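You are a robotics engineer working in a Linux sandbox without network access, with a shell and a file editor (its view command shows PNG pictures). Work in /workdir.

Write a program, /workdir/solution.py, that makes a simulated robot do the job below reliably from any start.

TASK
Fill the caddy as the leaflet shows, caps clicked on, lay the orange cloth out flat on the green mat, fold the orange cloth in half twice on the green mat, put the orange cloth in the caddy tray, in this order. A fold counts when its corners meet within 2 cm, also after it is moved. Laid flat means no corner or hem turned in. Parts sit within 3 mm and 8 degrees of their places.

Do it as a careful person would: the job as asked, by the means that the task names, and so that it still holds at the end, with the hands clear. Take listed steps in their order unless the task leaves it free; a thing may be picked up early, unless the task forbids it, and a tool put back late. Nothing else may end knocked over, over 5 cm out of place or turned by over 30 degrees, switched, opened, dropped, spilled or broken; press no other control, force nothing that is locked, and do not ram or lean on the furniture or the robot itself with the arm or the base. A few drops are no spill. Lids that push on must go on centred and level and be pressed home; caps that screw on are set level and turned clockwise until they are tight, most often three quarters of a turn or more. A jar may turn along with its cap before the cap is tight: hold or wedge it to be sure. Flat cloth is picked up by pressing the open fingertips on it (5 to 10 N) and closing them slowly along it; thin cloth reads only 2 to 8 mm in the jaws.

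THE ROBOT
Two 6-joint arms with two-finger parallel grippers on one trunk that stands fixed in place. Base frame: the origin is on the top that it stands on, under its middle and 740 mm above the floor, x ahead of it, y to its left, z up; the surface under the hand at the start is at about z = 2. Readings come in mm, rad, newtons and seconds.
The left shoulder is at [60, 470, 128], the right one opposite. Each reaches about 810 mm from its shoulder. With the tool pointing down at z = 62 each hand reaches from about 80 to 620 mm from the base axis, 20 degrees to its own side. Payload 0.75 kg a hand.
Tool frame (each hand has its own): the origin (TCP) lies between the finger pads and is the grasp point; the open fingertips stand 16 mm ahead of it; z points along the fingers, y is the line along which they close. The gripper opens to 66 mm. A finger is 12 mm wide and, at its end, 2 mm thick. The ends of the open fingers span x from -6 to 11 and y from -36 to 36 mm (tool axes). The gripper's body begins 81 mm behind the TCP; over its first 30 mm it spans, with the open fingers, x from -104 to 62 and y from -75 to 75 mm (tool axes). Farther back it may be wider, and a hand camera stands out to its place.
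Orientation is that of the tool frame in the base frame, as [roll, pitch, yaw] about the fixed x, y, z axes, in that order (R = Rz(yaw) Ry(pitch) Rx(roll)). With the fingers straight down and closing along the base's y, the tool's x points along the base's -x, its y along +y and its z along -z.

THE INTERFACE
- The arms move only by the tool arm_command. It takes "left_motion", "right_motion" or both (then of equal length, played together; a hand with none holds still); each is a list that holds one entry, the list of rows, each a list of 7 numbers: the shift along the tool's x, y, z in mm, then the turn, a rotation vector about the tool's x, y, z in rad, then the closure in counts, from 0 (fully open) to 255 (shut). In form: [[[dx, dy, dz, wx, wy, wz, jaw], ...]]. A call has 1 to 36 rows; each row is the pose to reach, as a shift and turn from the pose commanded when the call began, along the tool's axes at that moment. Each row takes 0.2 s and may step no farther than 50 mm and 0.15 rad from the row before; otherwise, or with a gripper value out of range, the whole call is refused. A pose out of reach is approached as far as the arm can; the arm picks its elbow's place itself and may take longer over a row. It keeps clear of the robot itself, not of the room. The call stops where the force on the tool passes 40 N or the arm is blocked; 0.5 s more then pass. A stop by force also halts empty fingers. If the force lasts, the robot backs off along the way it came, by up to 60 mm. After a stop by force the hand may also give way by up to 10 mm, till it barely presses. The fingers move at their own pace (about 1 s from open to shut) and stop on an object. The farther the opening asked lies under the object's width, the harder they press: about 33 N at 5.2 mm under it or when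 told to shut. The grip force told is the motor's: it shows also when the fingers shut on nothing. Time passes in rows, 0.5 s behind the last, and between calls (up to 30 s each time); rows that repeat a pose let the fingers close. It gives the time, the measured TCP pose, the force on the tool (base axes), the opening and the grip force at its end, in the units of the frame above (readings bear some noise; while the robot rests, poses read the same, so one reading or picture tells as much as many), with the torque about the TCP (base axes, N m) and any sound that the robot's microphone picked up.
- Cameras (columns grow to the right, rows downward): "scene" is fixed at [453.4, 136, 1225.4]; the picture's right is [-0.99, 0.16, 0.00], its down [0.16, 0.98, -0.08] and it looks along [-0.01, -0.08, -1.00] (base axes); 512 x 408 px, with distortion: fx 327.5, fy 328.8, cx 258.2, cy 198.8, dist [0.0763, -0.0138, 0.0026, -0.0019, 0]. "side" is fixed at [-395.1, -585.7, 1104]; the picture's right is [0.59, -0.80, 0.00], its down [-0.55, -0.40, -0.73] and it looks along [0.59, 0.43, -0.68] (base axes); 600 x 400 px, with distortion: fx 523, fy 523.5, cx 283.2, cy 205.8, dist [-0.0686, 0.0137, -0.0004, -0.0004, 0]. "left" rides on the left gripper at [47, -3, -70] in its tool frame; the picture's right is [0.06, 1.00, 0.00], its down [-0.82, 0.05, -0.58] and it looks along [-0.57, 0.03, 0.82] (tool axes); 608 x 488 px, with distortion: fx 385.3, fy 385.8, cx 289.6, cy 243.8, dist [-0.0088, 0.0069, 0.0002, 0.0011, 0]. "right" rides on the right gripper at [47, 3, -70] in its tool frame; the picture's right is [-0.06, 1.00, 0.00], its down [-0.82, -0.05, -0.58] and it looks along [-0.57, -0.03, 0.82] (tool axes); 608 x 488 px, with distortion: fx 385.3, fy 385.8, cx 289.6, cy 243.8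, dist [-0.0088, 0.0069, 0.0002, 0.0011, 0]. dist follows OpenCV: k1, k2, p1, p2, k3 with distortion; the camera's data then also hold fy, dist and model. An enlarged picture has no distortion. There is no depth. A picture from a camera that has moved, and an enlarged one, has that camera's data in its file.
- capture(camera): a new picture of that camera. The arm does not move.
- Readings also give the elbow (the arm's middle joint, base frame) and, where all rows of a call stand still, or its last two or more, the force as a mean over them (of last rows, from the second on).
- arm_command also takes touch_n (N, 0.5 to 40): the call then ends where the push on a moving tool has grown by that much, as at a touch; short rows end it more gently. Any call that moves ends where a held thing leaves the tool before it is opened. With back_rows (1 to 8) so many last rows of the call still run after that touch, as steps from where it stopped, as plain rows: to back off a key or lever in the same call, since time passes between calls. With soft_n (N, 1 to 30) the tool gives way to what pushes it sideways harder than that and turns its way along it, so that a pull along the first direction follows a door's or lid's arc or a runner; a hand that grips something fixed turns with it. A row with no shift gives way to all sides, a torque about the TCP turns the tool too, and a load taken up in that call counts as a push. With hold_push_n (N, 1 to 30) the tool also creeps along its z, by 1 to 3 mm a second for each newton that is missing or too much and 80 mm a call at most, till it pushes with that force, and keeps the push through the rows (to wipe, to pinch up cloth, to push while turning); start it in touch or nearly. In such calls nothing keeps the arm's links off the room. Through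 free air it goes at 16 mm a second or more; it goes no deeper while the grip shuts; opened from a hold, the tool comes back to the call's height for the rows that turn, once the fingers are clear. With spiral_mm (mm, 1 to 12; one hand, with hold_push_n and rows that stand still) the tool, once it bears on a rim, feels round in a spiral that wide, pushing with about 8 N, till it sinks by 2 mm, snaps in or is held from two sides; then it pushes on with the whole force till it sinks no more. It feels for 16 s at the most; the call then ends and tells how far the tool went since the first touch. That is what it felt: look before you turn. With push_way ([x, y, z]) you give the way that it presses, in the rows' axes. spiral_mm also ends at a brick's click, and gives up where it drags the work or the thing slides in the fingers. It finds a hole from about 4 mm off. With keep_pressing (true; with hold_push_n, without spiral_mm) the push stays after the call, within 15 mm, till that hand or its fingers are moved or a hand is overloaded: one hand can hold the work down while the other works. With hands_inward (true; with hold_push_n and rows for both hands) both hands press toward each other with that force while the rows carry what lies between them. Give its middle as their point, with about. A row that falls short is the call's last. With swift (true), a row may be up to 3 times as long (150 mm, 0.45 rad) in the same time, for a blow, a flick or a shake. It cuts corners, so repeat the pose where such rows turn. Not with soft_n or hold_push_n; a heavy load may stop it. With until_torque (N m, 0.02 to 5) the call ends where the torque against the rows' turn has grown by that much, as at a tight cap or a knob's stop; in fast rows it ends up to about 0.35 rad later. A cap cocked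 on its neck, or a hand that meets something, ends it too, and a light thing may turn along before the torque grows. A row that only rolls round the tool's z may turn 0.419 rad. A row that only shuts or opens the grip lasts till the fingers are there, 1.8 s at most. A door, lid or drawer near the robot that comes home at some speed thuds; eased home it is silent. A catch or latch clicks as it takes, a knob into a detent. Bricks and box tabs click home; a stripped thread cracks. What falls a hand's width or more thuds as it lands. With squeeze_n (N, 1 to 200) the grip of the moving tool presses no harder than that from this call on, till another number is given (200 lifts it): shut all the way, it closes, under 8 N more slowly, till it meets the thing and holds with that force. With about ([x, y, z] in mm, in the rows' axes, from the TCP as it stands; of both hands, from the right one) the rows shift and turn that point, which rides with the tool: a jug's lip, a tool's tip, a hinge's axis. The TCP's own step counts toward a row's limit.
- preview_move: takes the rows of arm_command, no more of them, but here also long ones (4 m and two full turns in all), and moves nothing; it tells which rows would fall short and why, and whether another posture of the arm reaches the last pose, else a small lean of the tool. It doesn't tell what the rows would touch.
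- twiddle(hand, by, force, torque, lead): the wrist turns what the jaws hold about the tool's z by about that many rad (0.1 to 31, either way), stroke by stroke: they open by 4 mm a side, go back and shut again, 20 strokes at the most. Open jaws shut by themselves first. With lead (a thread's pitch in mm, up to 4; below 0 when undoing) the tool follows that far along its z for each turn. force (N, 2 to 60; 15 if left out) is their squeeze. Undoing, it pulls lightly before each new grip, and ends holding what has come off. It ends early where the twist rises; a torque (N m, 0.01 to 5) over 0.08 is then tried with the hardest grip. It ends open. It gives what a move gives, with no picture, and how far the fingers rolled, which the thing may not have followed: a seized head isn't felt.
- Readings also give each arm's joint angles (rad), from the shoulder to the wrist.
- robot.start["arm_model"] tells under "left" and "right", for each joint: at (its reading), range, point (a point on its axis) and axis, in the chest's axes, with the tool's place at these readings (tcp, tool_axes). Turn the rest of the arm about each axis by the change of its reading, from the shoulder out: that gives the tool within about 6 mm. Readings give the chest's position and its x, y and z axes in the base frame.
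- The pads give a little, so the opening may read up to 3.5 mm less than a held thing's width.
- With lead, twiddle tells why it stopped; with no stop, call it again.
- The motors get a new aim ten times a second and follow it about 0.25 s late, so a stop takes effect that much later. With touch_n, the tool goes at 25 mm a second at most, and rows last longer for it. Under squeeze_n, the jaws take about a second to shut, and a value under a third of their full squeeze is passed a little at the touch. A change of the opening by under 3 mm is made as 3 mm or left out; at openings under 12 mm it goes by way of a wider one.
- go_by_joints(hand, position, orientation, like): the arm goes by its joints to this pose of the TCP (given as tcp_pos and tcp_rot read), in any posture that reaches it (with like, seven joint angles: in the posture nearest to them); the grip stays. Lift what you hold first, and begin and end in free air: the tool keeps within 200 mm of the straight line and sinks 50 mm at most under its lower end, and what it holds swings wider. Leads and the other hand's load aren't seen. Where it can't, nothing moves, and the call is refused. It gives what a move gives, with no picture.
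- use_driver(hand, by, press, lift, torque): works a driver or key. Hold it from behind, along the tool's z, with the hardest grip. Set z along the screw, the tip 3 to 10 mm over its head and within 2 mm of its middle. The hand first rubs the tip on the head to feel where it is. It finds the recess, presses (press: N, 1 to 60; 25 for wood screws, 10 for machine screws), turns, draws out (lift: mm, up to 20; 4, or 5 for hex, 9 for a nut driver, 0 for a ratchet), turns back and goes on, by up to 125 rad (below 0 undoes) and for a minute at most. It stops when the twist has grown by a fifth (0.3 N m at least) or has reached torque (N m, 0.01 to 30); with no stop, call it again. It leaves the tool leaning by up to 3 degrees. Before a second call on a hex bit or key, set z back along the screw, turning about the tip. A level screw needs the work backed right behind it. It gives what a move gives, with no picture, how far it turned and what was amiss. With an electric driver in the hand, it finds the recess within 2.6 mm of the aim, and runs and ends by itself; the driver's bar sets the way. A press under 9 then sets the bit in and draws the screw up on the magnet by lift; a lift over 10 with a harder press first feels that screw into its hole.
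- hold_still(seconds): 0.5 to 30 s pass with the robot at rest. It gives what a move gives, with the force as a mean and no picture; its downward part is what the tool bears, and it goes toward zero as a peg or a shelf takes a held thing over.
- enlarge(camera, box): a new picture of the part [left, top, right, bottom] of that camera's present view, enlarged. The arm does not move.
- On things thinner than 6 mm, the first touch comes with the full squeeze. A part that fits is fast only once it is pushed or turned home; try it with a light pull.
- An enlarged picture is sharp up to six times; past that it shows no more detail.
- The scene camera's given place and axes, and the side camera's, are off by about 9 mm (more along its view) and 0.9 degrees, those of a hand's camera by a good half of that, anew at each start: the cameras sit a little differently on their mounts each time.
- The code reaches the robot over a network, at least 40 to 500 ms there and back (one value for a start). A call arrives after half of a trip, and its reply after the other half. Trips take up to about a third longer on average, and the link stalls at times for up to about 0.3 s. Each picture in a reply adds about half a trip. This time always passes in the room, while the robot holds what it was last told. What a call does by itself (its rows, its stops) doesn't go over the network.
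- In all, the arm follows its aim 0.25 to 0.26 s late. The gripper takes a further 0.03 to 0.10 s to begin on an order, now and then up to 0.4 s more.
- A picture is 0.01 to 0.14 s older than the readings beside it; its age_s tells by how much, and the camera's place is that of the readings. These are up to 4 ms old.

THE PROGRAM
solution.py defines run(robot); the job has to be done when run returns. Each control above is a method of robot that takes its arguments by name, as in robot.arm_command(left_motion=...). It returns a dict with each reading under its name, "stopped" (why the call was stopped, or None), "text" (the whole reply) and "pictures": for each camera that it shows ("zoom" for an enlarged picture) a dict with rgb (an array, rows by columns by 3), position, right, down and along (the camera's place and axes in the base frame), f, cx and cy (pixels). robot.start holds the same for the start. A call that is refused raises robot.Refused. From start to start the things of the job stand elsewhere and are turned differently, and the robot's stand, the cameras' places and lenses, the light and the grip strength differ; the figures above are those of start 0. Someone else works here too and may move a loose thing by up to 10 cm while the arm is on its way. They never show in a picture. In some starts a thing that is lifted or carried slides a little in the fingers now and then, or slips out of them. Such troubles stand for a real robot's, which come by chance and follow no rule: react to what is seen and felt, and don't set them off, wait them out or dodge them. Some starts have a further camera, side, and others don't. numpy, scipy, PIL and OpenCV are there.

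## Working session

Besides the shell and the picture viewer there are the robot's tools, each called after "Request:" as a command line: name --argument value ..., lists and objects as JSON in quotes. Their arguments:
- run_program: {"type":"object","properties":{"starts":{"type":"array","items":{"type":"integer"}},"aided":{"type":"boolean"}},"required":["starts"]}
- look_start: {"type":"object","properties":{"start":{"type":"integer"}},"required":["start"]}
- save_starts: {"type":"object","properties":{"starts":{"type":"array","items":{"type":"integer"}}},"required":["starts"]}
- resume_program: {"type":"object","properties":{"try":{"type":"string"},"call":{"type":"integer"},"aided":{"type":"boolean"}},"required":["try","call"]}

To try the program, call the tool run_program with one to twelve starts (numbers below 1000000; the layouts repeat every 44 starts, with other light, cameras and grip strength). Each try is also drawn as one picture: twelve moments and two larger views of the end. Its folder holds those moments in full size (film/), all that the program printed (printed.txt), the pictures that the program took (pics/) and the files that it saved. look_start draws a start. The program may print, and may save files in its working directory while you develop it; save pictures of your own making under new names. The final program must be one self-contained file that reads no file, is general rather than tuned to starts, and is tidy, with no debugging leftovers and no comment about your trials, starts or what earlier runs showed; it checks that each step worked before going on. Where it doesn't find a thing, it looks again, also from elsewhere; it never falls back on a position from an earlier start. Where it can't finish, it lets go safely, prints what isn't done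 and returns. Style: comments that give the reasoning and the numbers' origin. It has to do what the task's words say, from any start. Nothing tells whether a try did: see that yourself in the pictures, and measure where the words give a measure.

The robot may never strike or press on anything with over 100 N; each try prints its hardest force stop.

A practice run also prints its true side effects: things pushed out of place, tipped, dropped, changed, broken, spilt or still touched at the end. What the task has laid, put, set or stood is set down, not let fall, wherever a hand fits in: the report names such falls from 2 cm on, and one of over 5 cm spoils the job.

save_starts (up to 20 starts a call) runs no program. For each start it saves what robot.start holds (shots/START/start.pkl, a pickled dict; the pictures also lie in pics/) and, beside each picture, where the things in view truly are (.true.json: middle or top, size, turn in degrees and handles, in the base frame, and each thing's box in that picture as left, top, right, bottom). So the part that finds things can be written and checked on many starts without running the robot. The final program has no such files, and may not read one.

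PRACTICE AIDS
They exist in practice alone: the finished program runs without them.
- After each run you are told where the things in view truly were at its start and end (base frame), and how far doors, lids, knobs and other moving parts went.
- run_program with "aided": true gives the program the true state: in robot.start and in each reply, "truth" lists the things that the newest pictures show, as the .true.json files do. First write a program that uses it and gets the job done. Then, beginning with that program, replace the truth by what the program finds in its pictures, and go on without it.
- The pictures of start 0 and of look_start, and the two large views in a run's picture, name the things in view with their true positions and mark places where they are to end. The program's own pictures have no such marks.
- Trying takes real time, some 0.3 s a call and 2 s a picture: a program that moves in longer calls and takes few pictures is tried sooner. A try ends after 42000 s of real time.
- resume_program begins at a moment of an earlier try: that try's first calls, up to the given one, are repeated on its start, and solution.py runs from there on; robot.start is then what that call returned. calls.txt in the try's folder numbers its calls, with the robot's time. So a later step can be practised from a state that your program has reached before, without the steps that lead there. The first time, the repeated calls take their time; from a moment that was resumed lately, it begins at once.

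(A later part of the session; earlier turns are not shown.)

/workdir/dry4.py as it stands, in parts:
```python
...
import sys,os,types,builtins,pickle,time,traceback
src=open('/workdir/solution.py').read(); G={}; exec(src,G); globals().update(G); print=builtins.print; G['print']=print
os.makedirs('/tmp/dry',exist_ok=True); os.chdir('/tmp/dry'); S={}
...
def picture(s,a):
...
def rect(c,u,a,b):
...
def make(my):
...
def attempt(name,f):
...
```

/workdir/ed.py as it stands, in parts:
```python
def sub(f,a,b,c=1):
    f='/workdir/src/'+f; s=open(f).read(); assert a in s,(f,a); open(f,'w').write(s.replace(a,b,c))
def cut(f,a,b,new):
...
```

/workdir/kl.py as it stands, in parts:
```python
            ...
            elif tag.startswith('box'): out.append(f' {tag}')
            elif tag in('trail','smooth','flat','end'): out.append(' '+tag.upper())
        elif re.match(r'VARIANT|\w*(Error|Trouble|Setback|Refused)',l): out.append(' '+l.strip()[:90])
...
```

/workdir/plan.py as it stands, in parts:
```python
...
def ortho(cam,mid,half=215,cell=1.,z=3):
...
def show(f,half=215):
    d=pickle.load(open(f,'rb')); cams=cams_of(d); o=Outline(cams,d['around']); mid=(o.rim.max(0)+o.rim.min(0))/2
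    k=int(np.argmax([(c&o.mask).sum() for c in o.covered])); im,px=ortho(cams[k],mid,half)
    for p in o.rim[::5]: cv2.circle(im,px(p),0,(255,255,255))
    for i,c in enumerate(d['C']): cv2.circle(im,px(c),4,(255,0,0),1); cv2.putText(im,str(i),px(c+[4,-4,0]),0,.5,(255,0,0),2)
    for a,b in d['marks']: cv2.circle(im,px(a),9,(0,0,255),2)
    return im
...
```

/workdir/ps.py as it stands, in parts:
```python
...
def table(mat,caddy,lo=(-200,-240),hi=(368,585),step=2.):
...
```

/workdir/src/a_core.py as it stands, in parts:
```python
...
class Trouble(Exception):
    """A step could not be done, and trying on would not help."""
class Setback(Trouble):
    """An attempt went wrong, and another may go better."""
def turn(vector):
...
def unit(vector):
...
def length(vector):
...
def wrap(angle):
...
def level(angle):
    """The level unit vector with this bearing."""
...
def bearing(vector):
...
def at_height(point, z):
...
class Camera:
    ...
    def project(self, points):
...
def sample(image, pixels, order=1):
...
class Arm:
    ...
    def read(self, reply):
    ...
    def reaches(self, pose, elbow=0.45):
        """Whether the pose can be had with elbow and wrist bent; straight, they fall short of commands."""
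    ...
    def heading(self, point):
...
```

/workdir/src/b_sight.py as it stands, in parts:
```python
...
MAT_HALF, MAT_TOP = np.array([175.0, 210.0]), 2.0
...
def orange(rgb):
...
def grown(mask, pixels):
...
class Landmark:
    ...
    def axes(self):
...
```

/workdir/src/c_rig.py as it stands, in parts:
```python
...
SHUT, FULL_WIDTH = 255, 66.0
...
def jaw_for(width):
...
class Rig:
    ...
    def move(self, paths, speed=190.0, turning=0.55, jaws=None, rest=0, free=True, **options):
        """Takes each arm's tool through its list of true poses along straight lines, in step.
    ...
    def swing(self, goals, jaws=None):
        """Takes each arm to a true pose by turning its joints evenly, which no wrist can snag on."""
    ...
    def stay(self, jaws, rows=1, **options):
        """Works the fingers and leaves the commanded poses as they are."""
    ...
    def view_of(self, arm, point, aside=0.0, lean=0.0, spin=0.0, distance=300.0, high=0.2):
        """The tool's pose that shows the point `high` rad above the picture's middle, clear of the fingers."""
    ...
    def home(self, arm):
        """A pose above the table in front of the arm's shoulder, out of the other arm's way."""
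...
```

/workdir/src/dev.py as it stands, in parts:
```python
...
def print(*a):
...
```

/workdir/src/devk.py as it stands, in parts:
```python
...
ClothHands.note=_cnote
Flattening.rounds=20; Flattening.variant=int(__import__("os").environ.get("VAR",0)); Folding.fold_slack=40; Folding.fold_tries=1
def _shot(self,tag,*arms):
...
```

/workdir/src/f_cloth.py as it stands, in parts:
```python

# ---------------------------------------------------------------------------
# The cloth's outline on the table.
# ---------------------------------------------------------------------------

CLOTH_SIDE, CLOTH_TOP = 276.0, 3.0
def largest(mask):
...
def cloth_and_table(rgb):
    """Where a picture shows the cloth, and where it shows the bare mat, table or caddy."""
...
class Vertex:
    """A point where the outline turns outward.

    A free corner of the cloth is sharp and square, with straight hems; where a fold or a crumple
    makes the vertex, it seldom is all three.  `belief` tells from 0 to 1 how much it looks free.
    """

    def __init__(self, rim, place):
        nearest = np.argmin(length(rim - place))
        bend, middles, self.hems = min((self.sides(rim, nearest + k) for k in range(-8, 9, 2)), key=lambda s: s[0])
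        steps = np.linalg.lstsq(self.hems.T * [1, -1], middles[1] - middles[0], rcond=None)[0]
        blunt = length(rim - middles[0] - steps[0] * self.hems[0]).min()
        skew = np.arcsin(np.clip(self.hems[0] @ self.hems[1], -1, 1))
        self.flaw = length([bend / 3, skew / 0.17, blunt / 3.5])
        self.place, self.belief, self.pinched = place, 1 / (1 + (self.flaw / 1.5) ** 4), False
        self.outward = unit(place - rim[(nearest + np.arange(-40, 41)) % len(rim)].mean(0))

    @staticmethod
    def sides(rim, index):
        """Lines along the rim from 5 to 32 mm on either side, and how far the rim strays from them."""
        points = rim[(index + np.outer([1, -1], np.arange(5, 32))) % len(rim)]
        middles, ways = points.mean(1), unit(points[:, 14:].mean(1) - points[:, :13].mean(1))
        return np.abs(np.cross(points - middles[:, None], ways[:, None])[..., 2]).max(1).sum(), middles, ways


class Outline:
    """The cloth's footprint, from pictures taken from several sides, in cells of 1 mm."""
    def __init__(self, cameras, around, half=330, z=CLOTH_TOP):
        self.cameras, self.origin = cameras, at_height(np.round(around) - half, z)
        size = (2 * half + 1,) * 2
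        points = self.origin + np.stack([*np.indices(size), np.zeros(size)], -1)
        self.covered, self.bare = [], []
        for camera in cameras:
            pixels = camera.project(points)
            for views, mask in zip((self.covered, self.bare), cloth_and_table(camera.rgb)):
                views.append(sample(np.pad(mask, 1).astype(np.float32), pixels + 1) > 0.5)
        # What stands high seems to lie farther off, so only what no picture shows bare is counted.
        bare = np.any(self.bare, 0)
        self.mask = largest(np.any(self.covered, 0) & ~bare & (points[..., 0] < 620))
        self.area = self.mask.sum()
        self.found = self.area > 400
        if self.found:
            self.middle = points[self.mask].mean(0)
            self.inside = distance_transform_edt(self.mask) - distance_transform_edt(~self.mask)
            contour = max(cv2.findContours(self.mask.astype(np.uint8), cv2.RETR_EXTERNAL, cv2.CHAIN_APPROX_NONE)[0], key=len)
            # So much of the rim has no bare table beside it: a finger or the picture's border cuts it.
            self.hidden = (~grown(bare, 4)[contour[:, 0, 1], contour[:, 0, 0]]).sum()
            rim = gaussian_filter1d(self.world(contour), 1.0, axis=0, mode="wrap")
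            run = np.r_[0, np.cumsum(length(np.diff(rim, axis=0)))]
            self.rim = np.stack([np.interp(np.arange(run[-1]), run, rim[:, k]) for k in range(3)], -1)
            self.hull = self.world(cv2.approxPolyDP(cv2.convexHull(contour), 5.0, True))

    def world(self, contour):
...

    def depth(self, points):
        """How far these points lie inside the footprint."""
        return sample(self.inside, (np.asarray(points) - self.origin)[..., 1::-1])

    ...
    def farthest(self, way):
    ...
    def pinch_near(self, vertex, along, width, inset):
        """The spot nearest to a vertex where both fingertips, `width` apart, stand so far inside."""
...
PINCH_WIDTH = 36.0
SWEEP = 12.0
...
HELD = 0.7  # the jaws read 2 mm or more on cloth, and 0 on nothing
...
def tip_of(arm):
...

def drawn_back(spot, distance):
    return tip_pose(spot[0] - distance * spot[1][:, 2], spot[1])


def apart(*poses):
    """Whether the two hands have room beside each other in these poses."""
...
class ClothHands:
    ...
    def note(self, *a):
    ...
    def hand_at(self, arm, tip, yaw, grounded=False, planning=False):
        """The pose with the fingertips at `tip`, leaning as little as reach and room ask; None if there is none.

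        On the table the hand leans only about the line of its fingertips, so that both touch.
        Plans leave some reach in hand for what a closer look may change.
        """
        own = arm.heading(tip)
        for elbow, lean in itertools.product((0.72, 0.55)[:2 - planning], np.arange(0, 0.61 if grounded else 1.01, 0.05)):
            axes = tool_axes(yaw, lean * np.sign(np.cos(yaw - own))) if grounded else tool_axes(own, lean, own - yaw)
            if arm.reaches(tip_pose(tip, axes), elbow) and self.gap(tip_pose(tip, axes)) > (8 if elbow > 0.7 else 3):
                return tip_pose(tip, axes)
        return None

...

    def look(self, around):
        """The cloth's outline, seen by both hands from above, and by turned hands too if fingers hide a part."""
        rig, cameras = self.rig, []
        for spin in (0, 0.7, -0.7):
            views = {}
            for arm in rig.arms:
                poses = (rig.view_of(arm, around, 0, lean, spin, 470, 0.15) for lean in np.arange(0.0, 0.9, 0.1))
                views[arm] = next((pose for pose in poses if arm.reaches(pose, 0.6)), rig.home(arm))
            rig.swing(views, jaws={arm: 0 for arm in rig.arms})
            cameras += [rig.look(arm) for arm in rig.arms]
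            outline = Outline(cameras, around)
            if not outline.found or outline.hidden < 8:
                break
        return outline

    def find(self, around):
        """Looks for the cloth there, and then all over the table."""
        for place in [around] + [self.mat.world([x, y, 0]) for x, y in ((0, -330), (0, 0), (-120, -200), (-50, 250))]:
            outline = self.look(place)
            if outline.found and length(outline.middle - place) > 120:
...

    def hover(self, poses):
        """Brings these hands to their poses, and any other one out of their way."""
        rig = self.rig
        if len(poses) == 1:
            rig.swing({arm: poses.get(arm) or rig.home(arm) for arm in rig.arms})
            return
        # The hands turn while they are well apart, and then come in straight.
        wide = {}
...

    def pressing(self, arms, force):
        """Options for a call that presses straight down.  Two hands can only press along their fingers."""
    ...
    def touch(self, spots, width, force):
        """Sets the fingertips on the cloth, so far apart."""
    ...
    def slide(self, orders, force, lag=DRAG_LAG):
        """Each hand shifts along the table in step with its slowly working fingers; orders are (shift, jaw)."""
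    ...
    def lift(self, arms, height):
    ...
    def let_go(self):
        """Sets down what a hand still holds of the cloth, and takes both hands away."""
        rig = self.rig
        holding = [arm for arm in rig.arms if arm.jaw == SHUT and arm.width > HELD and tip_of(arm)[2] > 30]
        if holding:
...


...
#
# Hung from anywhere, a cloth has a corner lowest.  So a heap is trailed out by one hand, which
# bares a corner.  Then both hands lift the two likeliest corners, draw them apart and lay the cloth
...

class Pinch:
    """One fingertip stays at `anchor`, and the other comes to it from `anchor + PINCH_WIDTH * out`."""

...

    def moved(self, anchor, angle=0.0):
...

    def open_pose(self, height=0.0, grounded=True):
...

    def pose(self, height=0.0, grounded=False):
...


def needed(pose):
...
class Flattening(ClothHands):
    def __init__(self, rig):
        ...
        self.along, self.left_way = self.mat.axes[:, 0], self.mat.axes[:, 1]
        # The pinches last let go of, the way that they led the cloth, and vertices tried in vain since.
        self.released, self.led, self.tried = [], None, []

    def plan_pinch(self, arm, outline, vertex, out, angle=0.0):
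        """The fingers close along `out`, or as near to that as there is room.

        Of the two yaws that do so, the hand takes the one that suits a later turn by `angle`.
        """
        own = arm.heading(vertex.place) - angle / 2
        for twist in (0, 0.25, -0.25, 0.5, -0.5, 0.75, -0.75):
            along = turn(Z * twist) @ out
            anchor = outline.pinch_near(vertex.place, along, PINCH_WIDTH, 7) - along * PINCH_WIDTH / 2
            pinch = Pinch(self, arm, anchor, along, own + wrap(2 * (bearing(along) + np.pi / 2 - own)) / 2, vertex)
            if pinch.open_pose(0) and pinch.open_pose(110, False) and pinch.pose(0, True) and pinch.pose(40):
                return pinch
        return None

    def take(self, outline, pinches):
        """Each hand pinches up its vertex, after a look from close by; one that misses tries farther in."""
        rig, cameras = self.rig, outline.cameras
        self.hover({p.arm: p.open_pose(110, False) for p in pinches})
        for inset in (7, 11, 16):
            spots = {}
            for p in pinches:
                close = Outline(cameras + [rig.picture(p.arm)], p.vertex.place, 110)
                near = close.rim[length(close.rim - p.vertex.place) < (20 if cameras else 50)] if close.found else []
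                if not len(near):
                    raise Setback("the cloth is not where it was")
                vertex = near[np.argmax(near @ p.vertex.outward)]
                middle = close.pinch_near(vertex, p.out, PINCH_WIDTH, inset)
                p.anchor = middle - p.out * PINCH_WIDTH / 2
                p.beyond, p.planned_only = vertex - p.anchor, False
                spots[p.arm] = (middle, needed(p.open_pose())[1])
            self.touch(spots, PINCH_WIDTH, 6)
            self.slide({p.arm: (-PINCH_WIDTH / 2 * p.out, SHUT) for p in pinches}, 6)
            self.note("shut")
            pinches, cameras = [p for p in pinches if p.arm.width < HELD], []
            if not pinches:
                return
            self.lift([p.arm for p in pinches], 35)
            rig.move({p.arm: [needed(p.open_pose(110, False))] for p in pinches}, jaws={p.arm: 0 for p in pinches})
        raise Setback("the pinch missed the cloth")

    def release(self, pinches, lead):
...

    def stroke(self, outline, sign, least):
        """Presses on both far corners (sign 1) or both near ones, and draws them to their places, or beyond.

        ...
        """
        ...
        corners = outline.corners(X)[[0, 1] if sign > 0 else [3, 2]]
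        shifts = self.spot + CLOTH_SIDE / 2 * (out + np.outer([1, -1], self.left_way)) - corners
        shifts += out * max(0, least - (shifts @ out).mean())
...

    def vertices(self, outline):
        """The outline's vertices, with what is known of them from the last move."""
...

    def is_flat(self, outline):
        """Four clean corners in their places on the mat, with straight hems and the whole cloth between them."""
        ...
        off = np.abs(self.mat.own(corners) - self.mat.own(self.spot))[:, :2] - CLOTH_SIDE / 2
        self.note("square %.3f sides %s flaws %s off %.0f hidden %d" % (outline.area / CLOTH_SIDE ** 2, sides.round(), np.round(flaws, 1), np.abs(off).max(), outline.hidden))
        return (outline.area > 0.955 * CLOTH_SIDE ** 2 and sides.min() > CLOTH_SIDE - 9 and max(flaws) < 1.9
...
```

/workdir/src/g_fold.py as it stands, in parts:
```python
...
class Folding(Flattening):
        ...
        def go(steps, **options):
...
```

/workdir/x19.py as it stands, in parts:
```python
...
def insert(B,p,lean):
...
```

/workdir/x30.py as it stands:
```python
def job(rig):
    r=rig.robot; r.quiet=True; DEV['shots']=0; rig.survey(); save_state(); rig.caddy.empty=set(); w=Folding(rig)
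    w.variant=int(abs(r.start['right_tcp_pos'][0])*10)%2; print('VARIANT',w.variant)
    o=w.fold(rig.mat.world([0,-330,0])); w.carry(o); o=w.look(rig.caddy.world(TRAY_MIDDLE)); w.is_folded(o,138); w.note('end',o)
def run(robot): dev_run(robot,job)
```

```bash
cd /workdir && cat > /tmp/e.py <<'E'
import sys; sys.path.insert(0,'/workdir')
from ed import *
F='f_cloth.py'
sub(F,'''        self.place, self.belief, self.pinched = place, 1 / (1 + (self.flaw / 1.5) ** 4), False
''','''        self.place, self.belief = place, 1 / (1 + (self.flaw / 1.5) ** 4)
''')
sub(F,'''    @staticmethod
    def sides(rim, index):''','''    def along_hem(self, side):
        """The way out along one hem: the one turned counter-clockwise from `outward` for side 1, the other for -1."""
        angle = max(side * wrap(bearing(-hem) - bearing(self.outward)) for hem in self.hems)
        return turn(Z * side * np.clip(angle, 0.5, 1.05)) @ self.outward

    @staticmethod
    def sides(rim, index):''')
sub(F,'''            self.hidden = (~grown(bare, 4)[contour[:, 0, 1], contour[:, 0, 0]]).sum()
''','''            self.cut = self.world(contour[~grown(bare, 4)[contour[:, 0, 1], contour[:, 0, 0]]])
''')
sub(F,'''        self.covered, self.bare = [], []
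        for camera in cameras:
            pixels = camera.project(points)
            for views, mask in zip((self.covered, self.bare), cloth_and_table(camera.rgb)):
                views.append(sample(np.pad(mask, 1).astype(np.float32), pixels + 1) > 0.5)
        # What stands high seems to lie farther off, so only what no picture shows bare is counted.
        bare = np.any(self.bare, 0)
        self.mask = largest(np.any(self.covered, 0) & ~bare & (points[..., 0] < 620))
''','''        covered, bare = np.zeros((2, *size), bool)
        for camera in cameras:
            pixels = camera.project(points)
            for cells, mask in zip((covered, bare), cloth_and_table(camera.rgb)):
                cells |= sample(np.pad(mask, 1).astype(np.float32), pixels + 1) > 0.5
        # What stands high seems to lie farther off, so only what no picture shows bare is counted.
        self.mask = largest(covered & ~bare & (points[..., 0] < 620))
''')
sub(F,'''    def depth(self, points):
        """How far these points lie inside the footprint."""''','''    def vertices(self):
        return [Vertex(self.rim, place) for place in self.hull]

    def depth(self, points):
        """How far these points lie inside the footprint."""''')
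sub(F,'''def drawn_back(''','''def holds(arm):
    return arm.jaw == SHUT and arm.width > HELD


def drawn_back(''')
sub(F,'''np.arange(0, 0.61 if grounded else 1.01, 0.05)''','''np.arange(0, grounded + 0.01 if grounded else 1.01, 0.05)''') if 0 else None
cut(F,'''    def look(self, around):''','''    def find(self, around):''','''    def look(self, around, distance=470, whole=True):
        """The cloth's outline, seen from above by the hands that are free.

        They turn and look again while fingers hide a part of it, or of its part around that place.
        """
        rig, cameras = self.rig, []
        arms = [arm for arm in rig.arms if not holds(arm)]
        for spin in (0, 0.7, -0.7):
            views = {}
            for arm in arms:
                poses = (rig.view_of(arm, around, 0, lean, spin, distance, 0.15) for lean in np.arange(0.0, 0.9, 0.1))
                views[arm] = next((pose for pose in poses if arm.reaches(pose, 0.6)), rig.home(arm))
            rig.swing(views, jaws={arm: 0 for arm in arms})
            cameras += [rig.look(arm) for arm in arms]
            outline = Outline(cameras, around)
            if not outline.found or (whole | (length(outline.cut - around) < 90)).sum() < 8:
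                break
        return outline

''')
sub(F,'''        """Brings these hands to their poses, and any other one out of their way."""''','''        """Brings these hands to their poses, and any other empty one out of their way."""''')
sub(F,'''rig.home(arm) for arm in rig.arms})
            return
''','''rig.home(arm) for arm in rig.arms if not holds(arm)})
            return
''')
sub(F,'''if arm.jaw == SHUT and arm.width > HELD and tip_of(arm)[2] > 30]''','''if holds(arm) and tip_of(arm)[2] > 40]''')
cut(F,'''# Hung from anywhere, a cloth has''','''# ---------------------------------------------------------------------------

class Pinch''','''# A cloth that hangs from one corner has the opposite one lowest, and one that hangs from both has
# the other two lowest.  So the right hand trails the heap out by a corner, the left takes the far
# one, and they lay the cloth down as a triangle.  The right hand changes over to its apex, and
# they lay it again from these two neighbours.  The last wrinkles are wiped out.
''')
sub(F,'''        # The pinches last let go of, the way that they led the cloth, and vertices tried in vain since.
        self.released, self.led, self.tried = [], None, []
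''','''        self.tried = []  # where pinches were tried in vain since the cloth was last laid
''')
s=open('/workdir/src/'+F).read()
s=s[:s.index('    def plan_pinch(')]+'''    def plan_pinch(self, arm, outline, vertex, out, angle=0.0):
        """A pinch that closes along `out`, which is along a hem: the cloth buckles most readily that way.

        Of the two yaws that do so, the hand takes the one that suits a later turn by `angle`.
        """
        own = arm.heading(vertex.place) - angle / 2
        for twist in (0, 0.2, -0.2, 0.4, -0.4):
            along = turn(Z * twist) @ out
            anchor = outline.pinch_near(vertex.place, along, PINCH_WIDTH, 7) - along * PINCH_WIDTH / 2
            pinch = Pinch(self, arm, anchor, along, own + wrap(2 * (bearing(along) + np.pi / 2 - own)) / 2, vertex)
            if pinch.open_pose(0) and pinch.open_pose(110, False) and pinch.pose(0, True) and pinch.pose(40):
                return pinch
        return None

    def take(self, outline, pinches):
        """Each hand pinches up its vertex, after a look from close by; one that misses tries farther in."""
        rig, cameras = self.rig, outline.cameras
        self.tried += [p.vertex.place for p in pinches]
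        self.hover({p.arm: p.open_pose(110, False) for p in pinches})
        for inset in (7, 11, 16):
            spots = {}
            for p in pinches:
                close = Outline(cameras + [rig.picture(p.arm)], p.vertex.place, 110)
                near = close.rim[length(close.rim - p.vertex.place) < (20 if cameras else 50)] if close.found else []
                if not len(near):
                    raise Setback("the cloth is not where it was")
                vertex = near[np.argmax(near @ p.vertex.outward)]
                middle = close.pinch_near(vertex, p.out, PINCH_WIDTH, inset)
                p.anchor = middle - p.out * PINCH_WIDTH / 2
                p.beyond, p.planned_only = vertex - p.anchor, False
                spots[p.arm] = (middle, needed(p.open_pose())[1])
            self.touch(spots, PINCH_WIDTH, 6)
            self.slide({p.arm: (-PINCH_WIDTH / 2 * p.out, SHUT) for p in pinches}, 6)
            self.note("shut")
            pinches, cameras = [p for p in pinches if not holds(p.arm)], []
            if not pinches:
                return
            self.lift([p.arm for p in pinches], 35)
            rig.move({p.arm: [needed(p.open_pose(110, False))] for p in pinches}, jaws={p.arm: 0 for p in pinches})
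        raise Setback("the pinch missed the cloth")

    def check_hold(self, pinches):
        if not all(holds(p.arm) for p in pinches):
            raise Setback("the cloth slipped out")

    def release(self, pinches):
        """Sets the pinches down and undoes them: pressed fingers that open spread the ridge flat again.

        They come down moving inward, which brushes the tip that hangs out of them outward.
        """
        arms = [p.arm for p in pinches]
        self.rig.move({p.arm: [needed(p.moved(p.anchor - SWEEP * p.out).pose(4, True))] for p in pinches}, speed=40, free=False)
        self.rig.stay({arm: SHUT for arm in arms}, rows=2, **self.pressing(arms, 4))
        self.slide({p.arm: ((PINCH_WIDTH / 2 + SWEEP) * p.out, jaw_for(PINCH_WIDTH + 3)) for p in pinches}, 4)
        self.note("open")
        self.lift(arms, 110)

    def trail_path(self, pinch):
        """Up to where the cloth hangs free, and down to the right at a flat angle; the vertex is turned to lead."""
        angle = wrap(bearing(-Y) - bearing(pinch.vertex.outward))
        stages = [(pinch.anchor, 40, 0), (0.6 * pinch.anchor + 0.4 * TRAIL_START, 230, 0.3), (TRAIL_START - 60 * Y, 372, 1), (TRAIL_START, 372, 1),
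                  (TRAIL_START - 130 * Y, 300, 1), (TRAIL_END + 50 * Y, 30, 1), (TRAIL_END, 24, 1)]
        return [needed(pinch.moved(place, angle * share).pose(height)) for place, height, share in stages], pinch.moved(TRAIL_END, angle)

    def take_first(self, outline):
        """The right hand pinches up the vertex that is most like a free corner and sticks out toward its own side."""
        def worth(vertex):
            offset = vertex.place - outline.middle
            return (vertex.belief + length(offset) / 200 - offset[1] / 200) - sum(length(vertex.place - place) < 25 for place in self.tried)

        for vertex, side in itertools.product(sorted(outline.vertices(), key=worth, reverse=True), (-1, 1)):
            try:
                pinch = needed(self.plan_pinch(self.rig.right, outline, vertex, vertex.along_hem(side),
                                               wrap(bearing(-Y) - bearing(vertex.outward))))
                self.trail_path(pinch)
            except Setback:
                continue
            self.note("trail", outline, [vertex])
            self.take(outline, [pinch])
            return pinch
        raise Trouble("the cloth lies out of reach")

    def take_farthest(self, held):
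        """The right hand trails the cloth out and keeps hold; the left one pinches up the corner that came last."""
        rig = self.rig
        for _ in range(3):
            path, end = self.trail_path(held)
            rig.move({held.arm: path[:4]}, speed=170, turning=0.9, rest=2, free=False)
            rig.move({held.arm: path[4:]}, speed=170, free=False)
            self.check_hold([held])
            held, held.vertex = end, copy.copy(held.vertex)
            held.vertex.outward = -Y
            outline = self.look(TRAIL_END + 330 * Y, 340, False)
            vertex = Vertex(outline.rim, needed(outline.found and [outline.farthest(Y)])[0])
            self.note("far %.1f" % vertex.flaw, outline, [vertex])
            # A tip that is turned under would be pressed into a lasting crease.
            if vertex.flaw < 2.3:
                break
        pinch = needed(self.plan_pinch(rig.left, outline, vertex, vertex.along_hem(-1), np.pi / 4))
        self.take(outline, [pinch])
        return pinch, held

    def take_apex(self, held, other):
        """The right hand lets its end of the triangle go, and pinches up the apex, where the top layer is the longer one."""
        rig, arm = self.rig, other.arm
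        rig.move({arm: [needed(other.pose(12))]}, speed=60, free=False)
        rig.stay({arm: jaw_for(40)})
        self.lift([arm], 130)
        outline = self.look((held.anchor + other.anchor) / 2 - 195 * self.along, 340, False)
        vertex = Vertex(outline.rim, needed(outline.found and [outline.farthest(-self.along)])[0])
        self.note("apex %.1f" % vertex.flaw, outline, [vertex])
        angle = wrap(bearing(self.left_way) - bearing(held.anchor - vertex.place))
        pinch = needed(self.plan_pinch(arm, outline, vertex, vertex.along_hem(1), angle))
        needed(all(apart(rig.left.pose, pose) for pose in (pinch.open_pose(), pinch.open_pose(110, False))))
        self.take(outline, [pinch])
        return held, pinch

    def lay_paths(self, pinches, lead, span, scale=1.0):
        """Both hands' paths up to where the cloth hangs, out to `span`, and down to where it lies.

        The hands go the way `lead`, and the cloth follows them; `scale` is for a shorter one.
        """
        line, middle = pinches[0].anchor - pinches[1].anchor, (pinches[0].anchor + pinches[1].anchor) / 2
        angle = wrap(bearing(self.left_way) - bearing(line))
        left, right = (turn(Z * angle) @ p.beyond for p in pinches)
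        # The hands use all the room between the easel and the robot.  The left one keeps to its
        # place beside the caddy, however far the right one goes out.
        start = self.spot - 200 * lead + (CLOTH_SIDE / 2 - left @ self.left_way) * self.left_way
        end = start + (scale * 372 - max(0, (left + right) @ lead / 2)) * lead

        def held(left, share, distance):
            places = left, left - distance * turn(Z * angle * share) @ unit(line)
            return [p.moved(place, angle * share) for p, place in zip(pinches, places)]

        stages = []
        for share in np.linspace(0, 1, 5):
            place = middle + (start - length(line) / 2 * self.left_way - middle) * share + turn(Z * angle * share) @ line / 2
            stages.append((held(place, share, length(line)), min(305, 45 + 400 * share)))
        # The hem touches down with the hands at about 250 mm.  A flat descent there keeps it from turning under.
        stages += [(held(place, 1, span), height) for place, height in
                   ((start, 305), (start + 30 * scale * lead, 268 * scale), (start + 140 * scale * lead, 195 * scale), (end - 45 * lead, 30), (end, 24))]
        poses = [[needed(p.pose(height)) for p in pair] for pair, height in stages]
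        if pinches[0].planned_only:
            needed(all(apart(*pair) for pair in poses) and all(p.open_pose() for p in stages[-1][0]))
        return dict(zip(self.rig.arms, map(list, zip(*poses)))), stages[-1][0]

    def lay(self, pinches, lead, scale=1.0):
        """Hangs the cloth taut between the hands and lays it down.  Returns the pinches, still held just above the table."""
        rig = self.rig
        asked = length(pinches[0].anchor - pinches[1].anchor)
        paths = self.lay_paths(pinches, lead, asked, scale)[0]
        rig.move({arm: path[:5] for arm, path in paths.items()}, speed=160, turning=0.8, rest=1, free=False)
        # The right hand steps outward until the hands no longer get apart: then the cloth is taut.
        span = first = length(tip_of(rig.left) - tip_of(rig.right))
        while asked < 340:
            asked += 15
            rig.move({rig.right: [self.lay_paths(pinches, lead, asked, scale)[0][rig.right][5]]}, free=False)
            before, span = span, length(tip_of(rig.left) - tip_of(rig.right))
            if span - before < 8:
                break
        self.note("taut %.0f from %.0f asked %.0f F%.0f" % (span, first, asked, rig.right.force[1] - rig.left.force[1]))
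        self.check_hold(pinches)
        paths, ends = self.lay_paths(pinches, lead, span + 2, scale)
        rig.move({arm: path[6:] for arm, path in paths.items()}, speed=140, free=False)
        self.note("laid")
        self.check_hold(pinches)
        self.tried = []
        return ends

    def open_up(self, outline):
        """Lays the cloth out, however it lies."""
        opposite = self.take_farthest(self.take_first(outline))
        neighbours = self.take_apex(*self.lay(opposite, self.along, 0.75))
        self.release(self.lay(neighbours, -self.along))

    def lay_again(self, outline):
        """Lays an open cloth anew from two clean neighbouring corners; False if the hands find no such pair."""
        offers = []
        for pair in itertools.permutations(outline.vertices(), 2):
            line = pair[0].place - pair[1].place
            angle, aside = wrap(bearing(self.left_way) - bearing(line)), np.cross(Z, unit(line))
            aside *= np.sign((pair[0].place - outline.middle) @ aside)
            # No cloth lies beyond the line between neighbours.
            if (240 < length(line) < 290 and abs(angle) < 1.2 and max(v.flaw for v in pair) < 1.9
                    and ((outline.rim - pair[0].place) @ aside).max() < 15
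                    and not any(length(v.place - place) < 25 for v in pair for place in self.tried)):
                offers.append((pair[0].flaw + pair[1].flaw + abs(angle), pair, unit(line), angle, aside))
        for _, pair, line, angle, aside in sorted(offers, key=lambda offer: offer[0]):
            pinches = [self.plan_pinch(arm, outline, vertex, out, angle) for arm, vertex, out in zip(self.rig.arms, pair, (line, -line))]
            # The same face stays up.
            lead = self.along * np.sign(turn(Z * angle) @ aside @ self.along)
            try:
                needed(all(pinches) and all(apart(*poses) for poses in itertools.product(
                    *((p.open_pose(), p.pose(0, True), p.open_pose(110, False)) for p in pinches))))
                self.lay_paths(pinches, lead, length(pinches[0].anchor - pinches[1].anchor))
            except Setback:
                continue
            self.note("pair 0", outline, pair)
            self.take(outline, pinches)
            self.release(self.lay(pinches, lead))
            return True
        return False

'''+s[s.index('    def stroke('):s.index('    def vertices(self, outline):')]+'''    def is_flat(self, outline, shortest):
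        """Four clean corners in their places on the mat, with the whole cloth between them and no side under `shortest`."""
        corners = outline.corners(X)
        sides = length(corners - np.roll(corners, 1, 0))
        flaws = [Vertex(outline.rim, corner).flaw for corner in corners]
        off = np.abs(self.mat.own(corners) - self.mat.own(self.spot))[:, :2] - CLOTH_SIDE / 2
        self.note("square %.3f sides %s flaws %s off %.0f hidden %d" % (outline.area / CLOTH_SIDE ** 2, sides.round(), np.round(flaws, 1), np.abs(off).max(), len(outline.cut)))
        return (outline.area > 0.96 * CLOTH_SIDE ** 2 and sides.min() > shortest and max(flaws) < 1.9
                and np.abs(off).max() < 22 and np.all(np.abs(self.mat.own(corners)[:, :2]) < MAT_HALF))

    def flatten(self, around):
        """Returns the outline of the cloth, flat on the mat."""
        strokes = lays = sign = 0
        for _ in range(self.rounds):
            outline = self.find(around)
            around = outline.middle
            # A low wrinkle that three strokes have left in a hem is put up with.
            if self.is_flat(outline, CLOTH_SIDE - (9 if strokes < 3 else 16)):
                return outline
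            try:
                if outline.area > 0.87 * CLOTH_SIDE ** 2 and length(around - self.spot) < 75 and strokes < 4:
                    # The ends take turns, and the first is the one that has farther to go.
                    sign = -sign if strokes else np.sign((self.spot - around) @ self.along)
                    others = outline.corners(X)[[2, 3] if sign > 0 else [0, 1]]
                    strokes += 1
                    self.note("smooth", outline)
                    self.stroke(outline, sign, 36 if max(Vertex(outline.rim, c).flaw for c in others) > 1.9 else 8)
                    continue
                strokes, lays, around = 0, lays + 1, self.spot
                if lays > 2 or not self.lay_again(outline):
                    lays = 0
                    self.open_up(outline)
            except Setback as setback:
                self.note("setback %s" % setback)
                self.let_go()
        raise Trouble("the cloth could not be laid flat")
'''
open('/workdir/src/'+F,'w').write(s)
sub(F,'''class Pinch:''','''# The trail runs near the robot, where the right hand gets high enough and the left one reaches its far end.
TRAIL_START, TRAIL_END = np.array([230.0, 20.0, CLOTH_TOP]), np.array([230.0, -400.0, CLOTH_TOP])


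class Pinch:''')
sub(F,'self.spot + CLOTH_SIDE / 2 * (out + np.outer([1, -1], self.left_way)) - corners','self.spot + CLOTH_SIDE / 2 * out + (CLOTH_SIDE / 2 + 4) * np.outer([1, -1], self.left_way) - corners')
sub('g_fold.py','outline.hidden)','len(outline.cut))')
sub('devk.py','''Flattening.rounds=20; Flattening.variant=int(__import__("os").environ.get("VAR",0));''','Flattening.rounds=12;')
sub('../x30.py','''    w.variant=int(abs(r.start['right_tcp_pos'][0])*10)%2; print('VARIANT',w.variant)
''','')
sub('../plan.py','k=int(np.argmax([(c&o.mask).sum() for c in o.covered])); ','k=int(np.argmax([(orange(ortho(c,mid,half)[0][...,::-1])).sum()*-c.axes[2,2] for c in cams])); ')
sub('../kl.py',"elif tag in('trail','smooth','flat','end'): out.append(' '+tag.upper())","elif tag in('smooth','flat','end'): out.append(' '+tag.upper())\n            elif re.match('trail|far|apex',tag): out.append(' '+tag.split('/')[0].replace(' ',''))")
E
python3 /tmp/e.py && ./mk.sh x30.py && cat > dry6.py <<'E'
import sys; sys.argv=sys.argv[:1]
exec(open('/workdir/dry4.py').read().split('if len(sys.argv)==1:')[0])
G['holds']=lambda a:a.jaw==255
def poly(*K):
    K=[at_height(k,3) for k in K]; K.append(K[0]); return np.vstack([np.linspace(K[k],K[k+1],30) for k in range(len(K)-1)])
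def note2(s,tag,o=None,pair=()):
    S['tag']=tag[:12]
    if tag=='shut': print('    shut',[(a.name[0],tip_of(a)[:2].round().tolist(),'lean %.2f'%np.arccos(-a.pose[1][2,2]),'q5 %.1f'%a.q[5]) for a in s.rig.arms if a.jaw==255])
ClothHands.note=note2
_tf,_ta=Flattening.take_farthest,Flattening.take_apex
_lk=ClothHands.look
def look(s,around,d=470,whole=True):
    if not whole:
        if holds(s.rig.right) or s.rig.right.jaw==255 and s.rig.left.jaw!=255:
            t=tip_of(s.rig.right); c=t+[S['dx'],S['L'],0]; S['poly']=poly(t,c+[-90,-90,0],c,c+[90,-90,0])
        else:
            l,r=tip_of(s.rig.left),tip_of(s.rig.right); S['poly']=poly(l+30*Y,(l+r)/2-200*X+S['dx']*Y,r-30*Y)
    return _lk(s,around,d,whole)
ClothHands.look=look
for my in (-40,-90,-140):
  for hx,hy,a,dx,L in ((330,-400,0,0,350),(280,-457,.6,25,330),(420,-345,-.6,-25,355)):
    rig,w=make(my); S['dx']=dx; S['L']=L; print(my,hx,hy); c=np.array([hx,hy,0.]); R=turn(Z*a)
    S['poly']=poly(*(c+R@np.array(v,float) for v in ((30,-100,0),(70,-40,0),(60,80,0),(-50,90,0),(-30,-60,0)))); S['C']=S['poly'][:120:30]; o=w.look(c)
    attempt('open',lambda:w.open_up(o))
    if dx==0:
      for a in rig.arms: a.jaw=0
      for ddx,aa in ((0,0),(18,.12),(-18,-.12)):
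        S['poly']=rect(w.spot+ddx*X,level(aa),276,276); S['C']=S['poly'][:120:30]; o=w.look(w.spot); w.tried=[]; attempt('again',lambda:print('  again',w.lay_again(o)))
E
python3 dry6.py 2>&1 | cut -c1-190 | head -70
```

```text
-40 330 -400
    shut [('r', [362.0, -471.0], 'lean 0.00', 'q5 0.6')]
    shut [('l', [221.0, -77.0], 'lean 0.00', 'q5 -0.5'), ('r', [230.0, -400.0], 'lean 0.00', 'q5 1.2')]
    shut [('l', [432.0, 46.0], 'lean 0.00', 'q5 0.0'), ('r', [259.0, -118.0], 'lean 0.00', 'q5 1.8')]
    shut [('l', [229.0, 58.0], 'lean 0.00', 'q5 -1.2'), ('r', [229.0, -168.0], 'lean 0.00', 'q5 1.0')]
  again True
    shut [('l', [484.0, 71.0], 'lean 0.05', 'q5 -0.9'), ('r', [511.0, -152.0], 'lean 0.40', 'q5 0.8')]
  again True
    shut [('l', [475.0, 42.0], 'lean 0.15', 'q5 -0.7'), ('r', [447.0, -181.0], 'lean 0.00', 'q5 0.8')]
  again True
-40 280 -457
    shut [('r', [349.0, -497.0], 'lean 0.00', 'q5 -0.1')]
    shut [('l', [247.0, -98.0], 'lean 0.15', 'q5 -0.5'), ('r', [230.0, -400.0], 'lean 0.00', 'q5 1.2')]
    shut [('l', [433.0, 44.0], 'lean 0.00', 'q5 -0.1'), ('r', [260.0, -99.0], 'lean 0.00', 'q5 1.9')]
-40 420 -345
    shut [('r', [407.0, -423.0], 'lean 0.00', 'q5 1.3')]
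    shut [('l', [197.0, -72.0], 'lean 0.00', 'q5 -0.5'), ('r', [230.0, -400.0], 'lean 0.00', 'q5 1.2')]
    shut [('l', [433.0, 48.0], 'lean 0.00', 'q5 0.1'), ('r', [259.0, -142.0], 'lean 0.00', 'q5 1.7')]
-90 330 -400
    shut [('r', [362.0, -471.0], 'lean 0.00', 'q5 0.6')]
    shut [('l', [221.0, -77.0], 'lean 0.00', 'q5 -0.5'), ('r', [230.0, -400.0], 'lean 0.00', 'q5 1.2')]
    shut [('l', [432.0, 46.0], 'lean 0.00', 'q5 0.0'), ('r', [259.0, -118.0], 'lean 0.00', 'q5 1.8')]
    shut [('l', [229.0, 58.0], 'lean 0.00', 'q5 -1.2'), ('r', [229.0, -168.0], 'lean 0.00', 'q5 1.0')]
  again True
    shut [('l', [484.0, 71.0], 'lean 0.05', 'q5 -0.9'), ('r', [511.0, -152.0], 'lean 0.40', 'q5 0.8')]
  again True
    shut [('l', [475.0, 42.0], 'lean 0.15', 'q5 -0.7'), ('r', [447.0, -181.0], 'lean 0.00', 'q5 0.8')]
  again True
-90 280 -457
    shut [('r', [349.0, -497.0], 'lean 0.00', 'q5 -0.1')]
    shut [('l', [247.0, -98.0], 'lean 0.15', 'q5 -0.5'), ('r', [230.0, -400.0], 'lean 0.00', 'q5 1.2')]
    shut [('l', [433.0, 44.0], 'lean 0.00', 'q5 -0.1'), ('r', [260.0, -99.0], 'lean 0.00', 'q5 1.9')]
-90 420 -345
    shut [('r', [407.0, -423.0], 'lean 0.00', 'q5 1.3')]
    shut [('l', [197.0, -72.0], 'lean 0.00', 'q5 -0.5'), ('r', [230.0, -400.0], 'lean 0.00', 'q5 1.2')]
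    shut [('l', [433.0, 48.0], 'lean 0.00', 'q5 0.1'), ('r', [259.0, -142.0], 'lean 0.00', 'q5 1.7')]
-140 330 -400
    shut [('r', [362.0, -471.0], 'lean 0.00', 'q5 0.6')]
    shut [('l', [221.0, -77.0], 'lean 0.00', 'q5 -0.5'), ('r', [230.0, -400.0], 'lean 0.00', 'q5 1.2')]
    shut [('l', [432.0, 19.0], 'lean 0.10', 'q5 -0.0'), ('r', [260.0, -145.0], 'lean 0.00', 'q5 1.8')]
    shut [('l', [228.0, 31.0], 'lean 0.00', 'q5 -1.2'), ('r', [229.0, -195.0], 'lean 0.00', 'q5 1.0')]
  again True
    shut [('l', [234.0, 15.0], 'lean 0.00', 'q5 -1.3'), ('r', [263.0, -208.0], 'lean 0.00', 'q5 0.8')]
  again True
    shut [('l', [229.0, 45.0], 'lean 0.00', 'q5 -1.3'), ('r', [198.0, -180.0], 'lean 0.00', 'q5 1.2')]
  again True
-140 280 -457
    shut [('r', [349.0, -497.0], 'lean 0.00', 'q5 -0.1')]
    shut [('l', [247.0, -98.0], 'lean 0.15', 'q5 -0.5'), ('r', [230.0, -400.0], 'lean 0.00', 'q5 1.2')]
    shut [('l', [433.0, 17.0], 'lean 0.10', 'q5 -0.1'), ('r', [260.0, -127.0], 'lean 0.00', 'q5 1.9')]
-140 420 -345
    shut [('r', [407.0, -423.0], 'lean 0.00', 'q5 1.3')]
    shut [('l', [197.0, -72.0], 'lean 0.00', 'q5 -0.5'), ('r', [230.0, -400.0], 'lean 0.00', 'q5 1.2')]
    shut [('l', [433.0, 21.0], 'lean 0.10', 'q5 0.1'), ('r', [258.0, -168.0], 'lean 0.00', 'q5 1.7')]
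```

```bash
cd /workdir && cat fl.py | head -30; python3 fl.py 047_start12,050_start4,050_start7,050_start22 2>&1 | cut -c1-200 | head -70
```

```text
"""fold log: fl.py RUNglob [-v]; corners relative to the mean of the two lowest-moving ones"""
import sys,glob,re,json,numpy as np,itertools
for f in sorted(sum((glob.glob(f'/workdir/runs/{r}_*/out.txt') for r in sys.argv[1].split(',')),[])):
    print('==',f.split('/')[-2]); on=False; pat=sys.argv[2] if len(sys.argv)>2 else 'box|clamped|pinched|setback'
    for l in open(f):
        if l.startswith('K '):
            p=l.split('|'); on|=p[1].startswith('flat')
            if not on or not re.search(pat,p[1]): continue
            m=re.match(r'(\[\[.*\]\]) (\S+) (\S+)',p[3])
            if not m: print(p[0].split()[1],p[1],p[2]); continue
            C=np.array(json.loads(m[1])); D=np.linalg.norm(C[:,None]-C,axis=-1); s=np.sort(D[np.triu_indices(4,1)])
            print(p[0].split()[1],p[1].replace(', ',',').replace('.0',''),p[2].replace(' ',''),'pairs %.0f %.0f'%tuple(s[:2]) if s[-1]>100 else 'MAX %.0f'%s[-1],m[1].replace(' ',''),m[3])
        elif 'Setback' in l and 'raise' not in l or 'Error' in l or 'Trouble:' in l or 'TEXT' in l: print(l.strip()[:170])
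```

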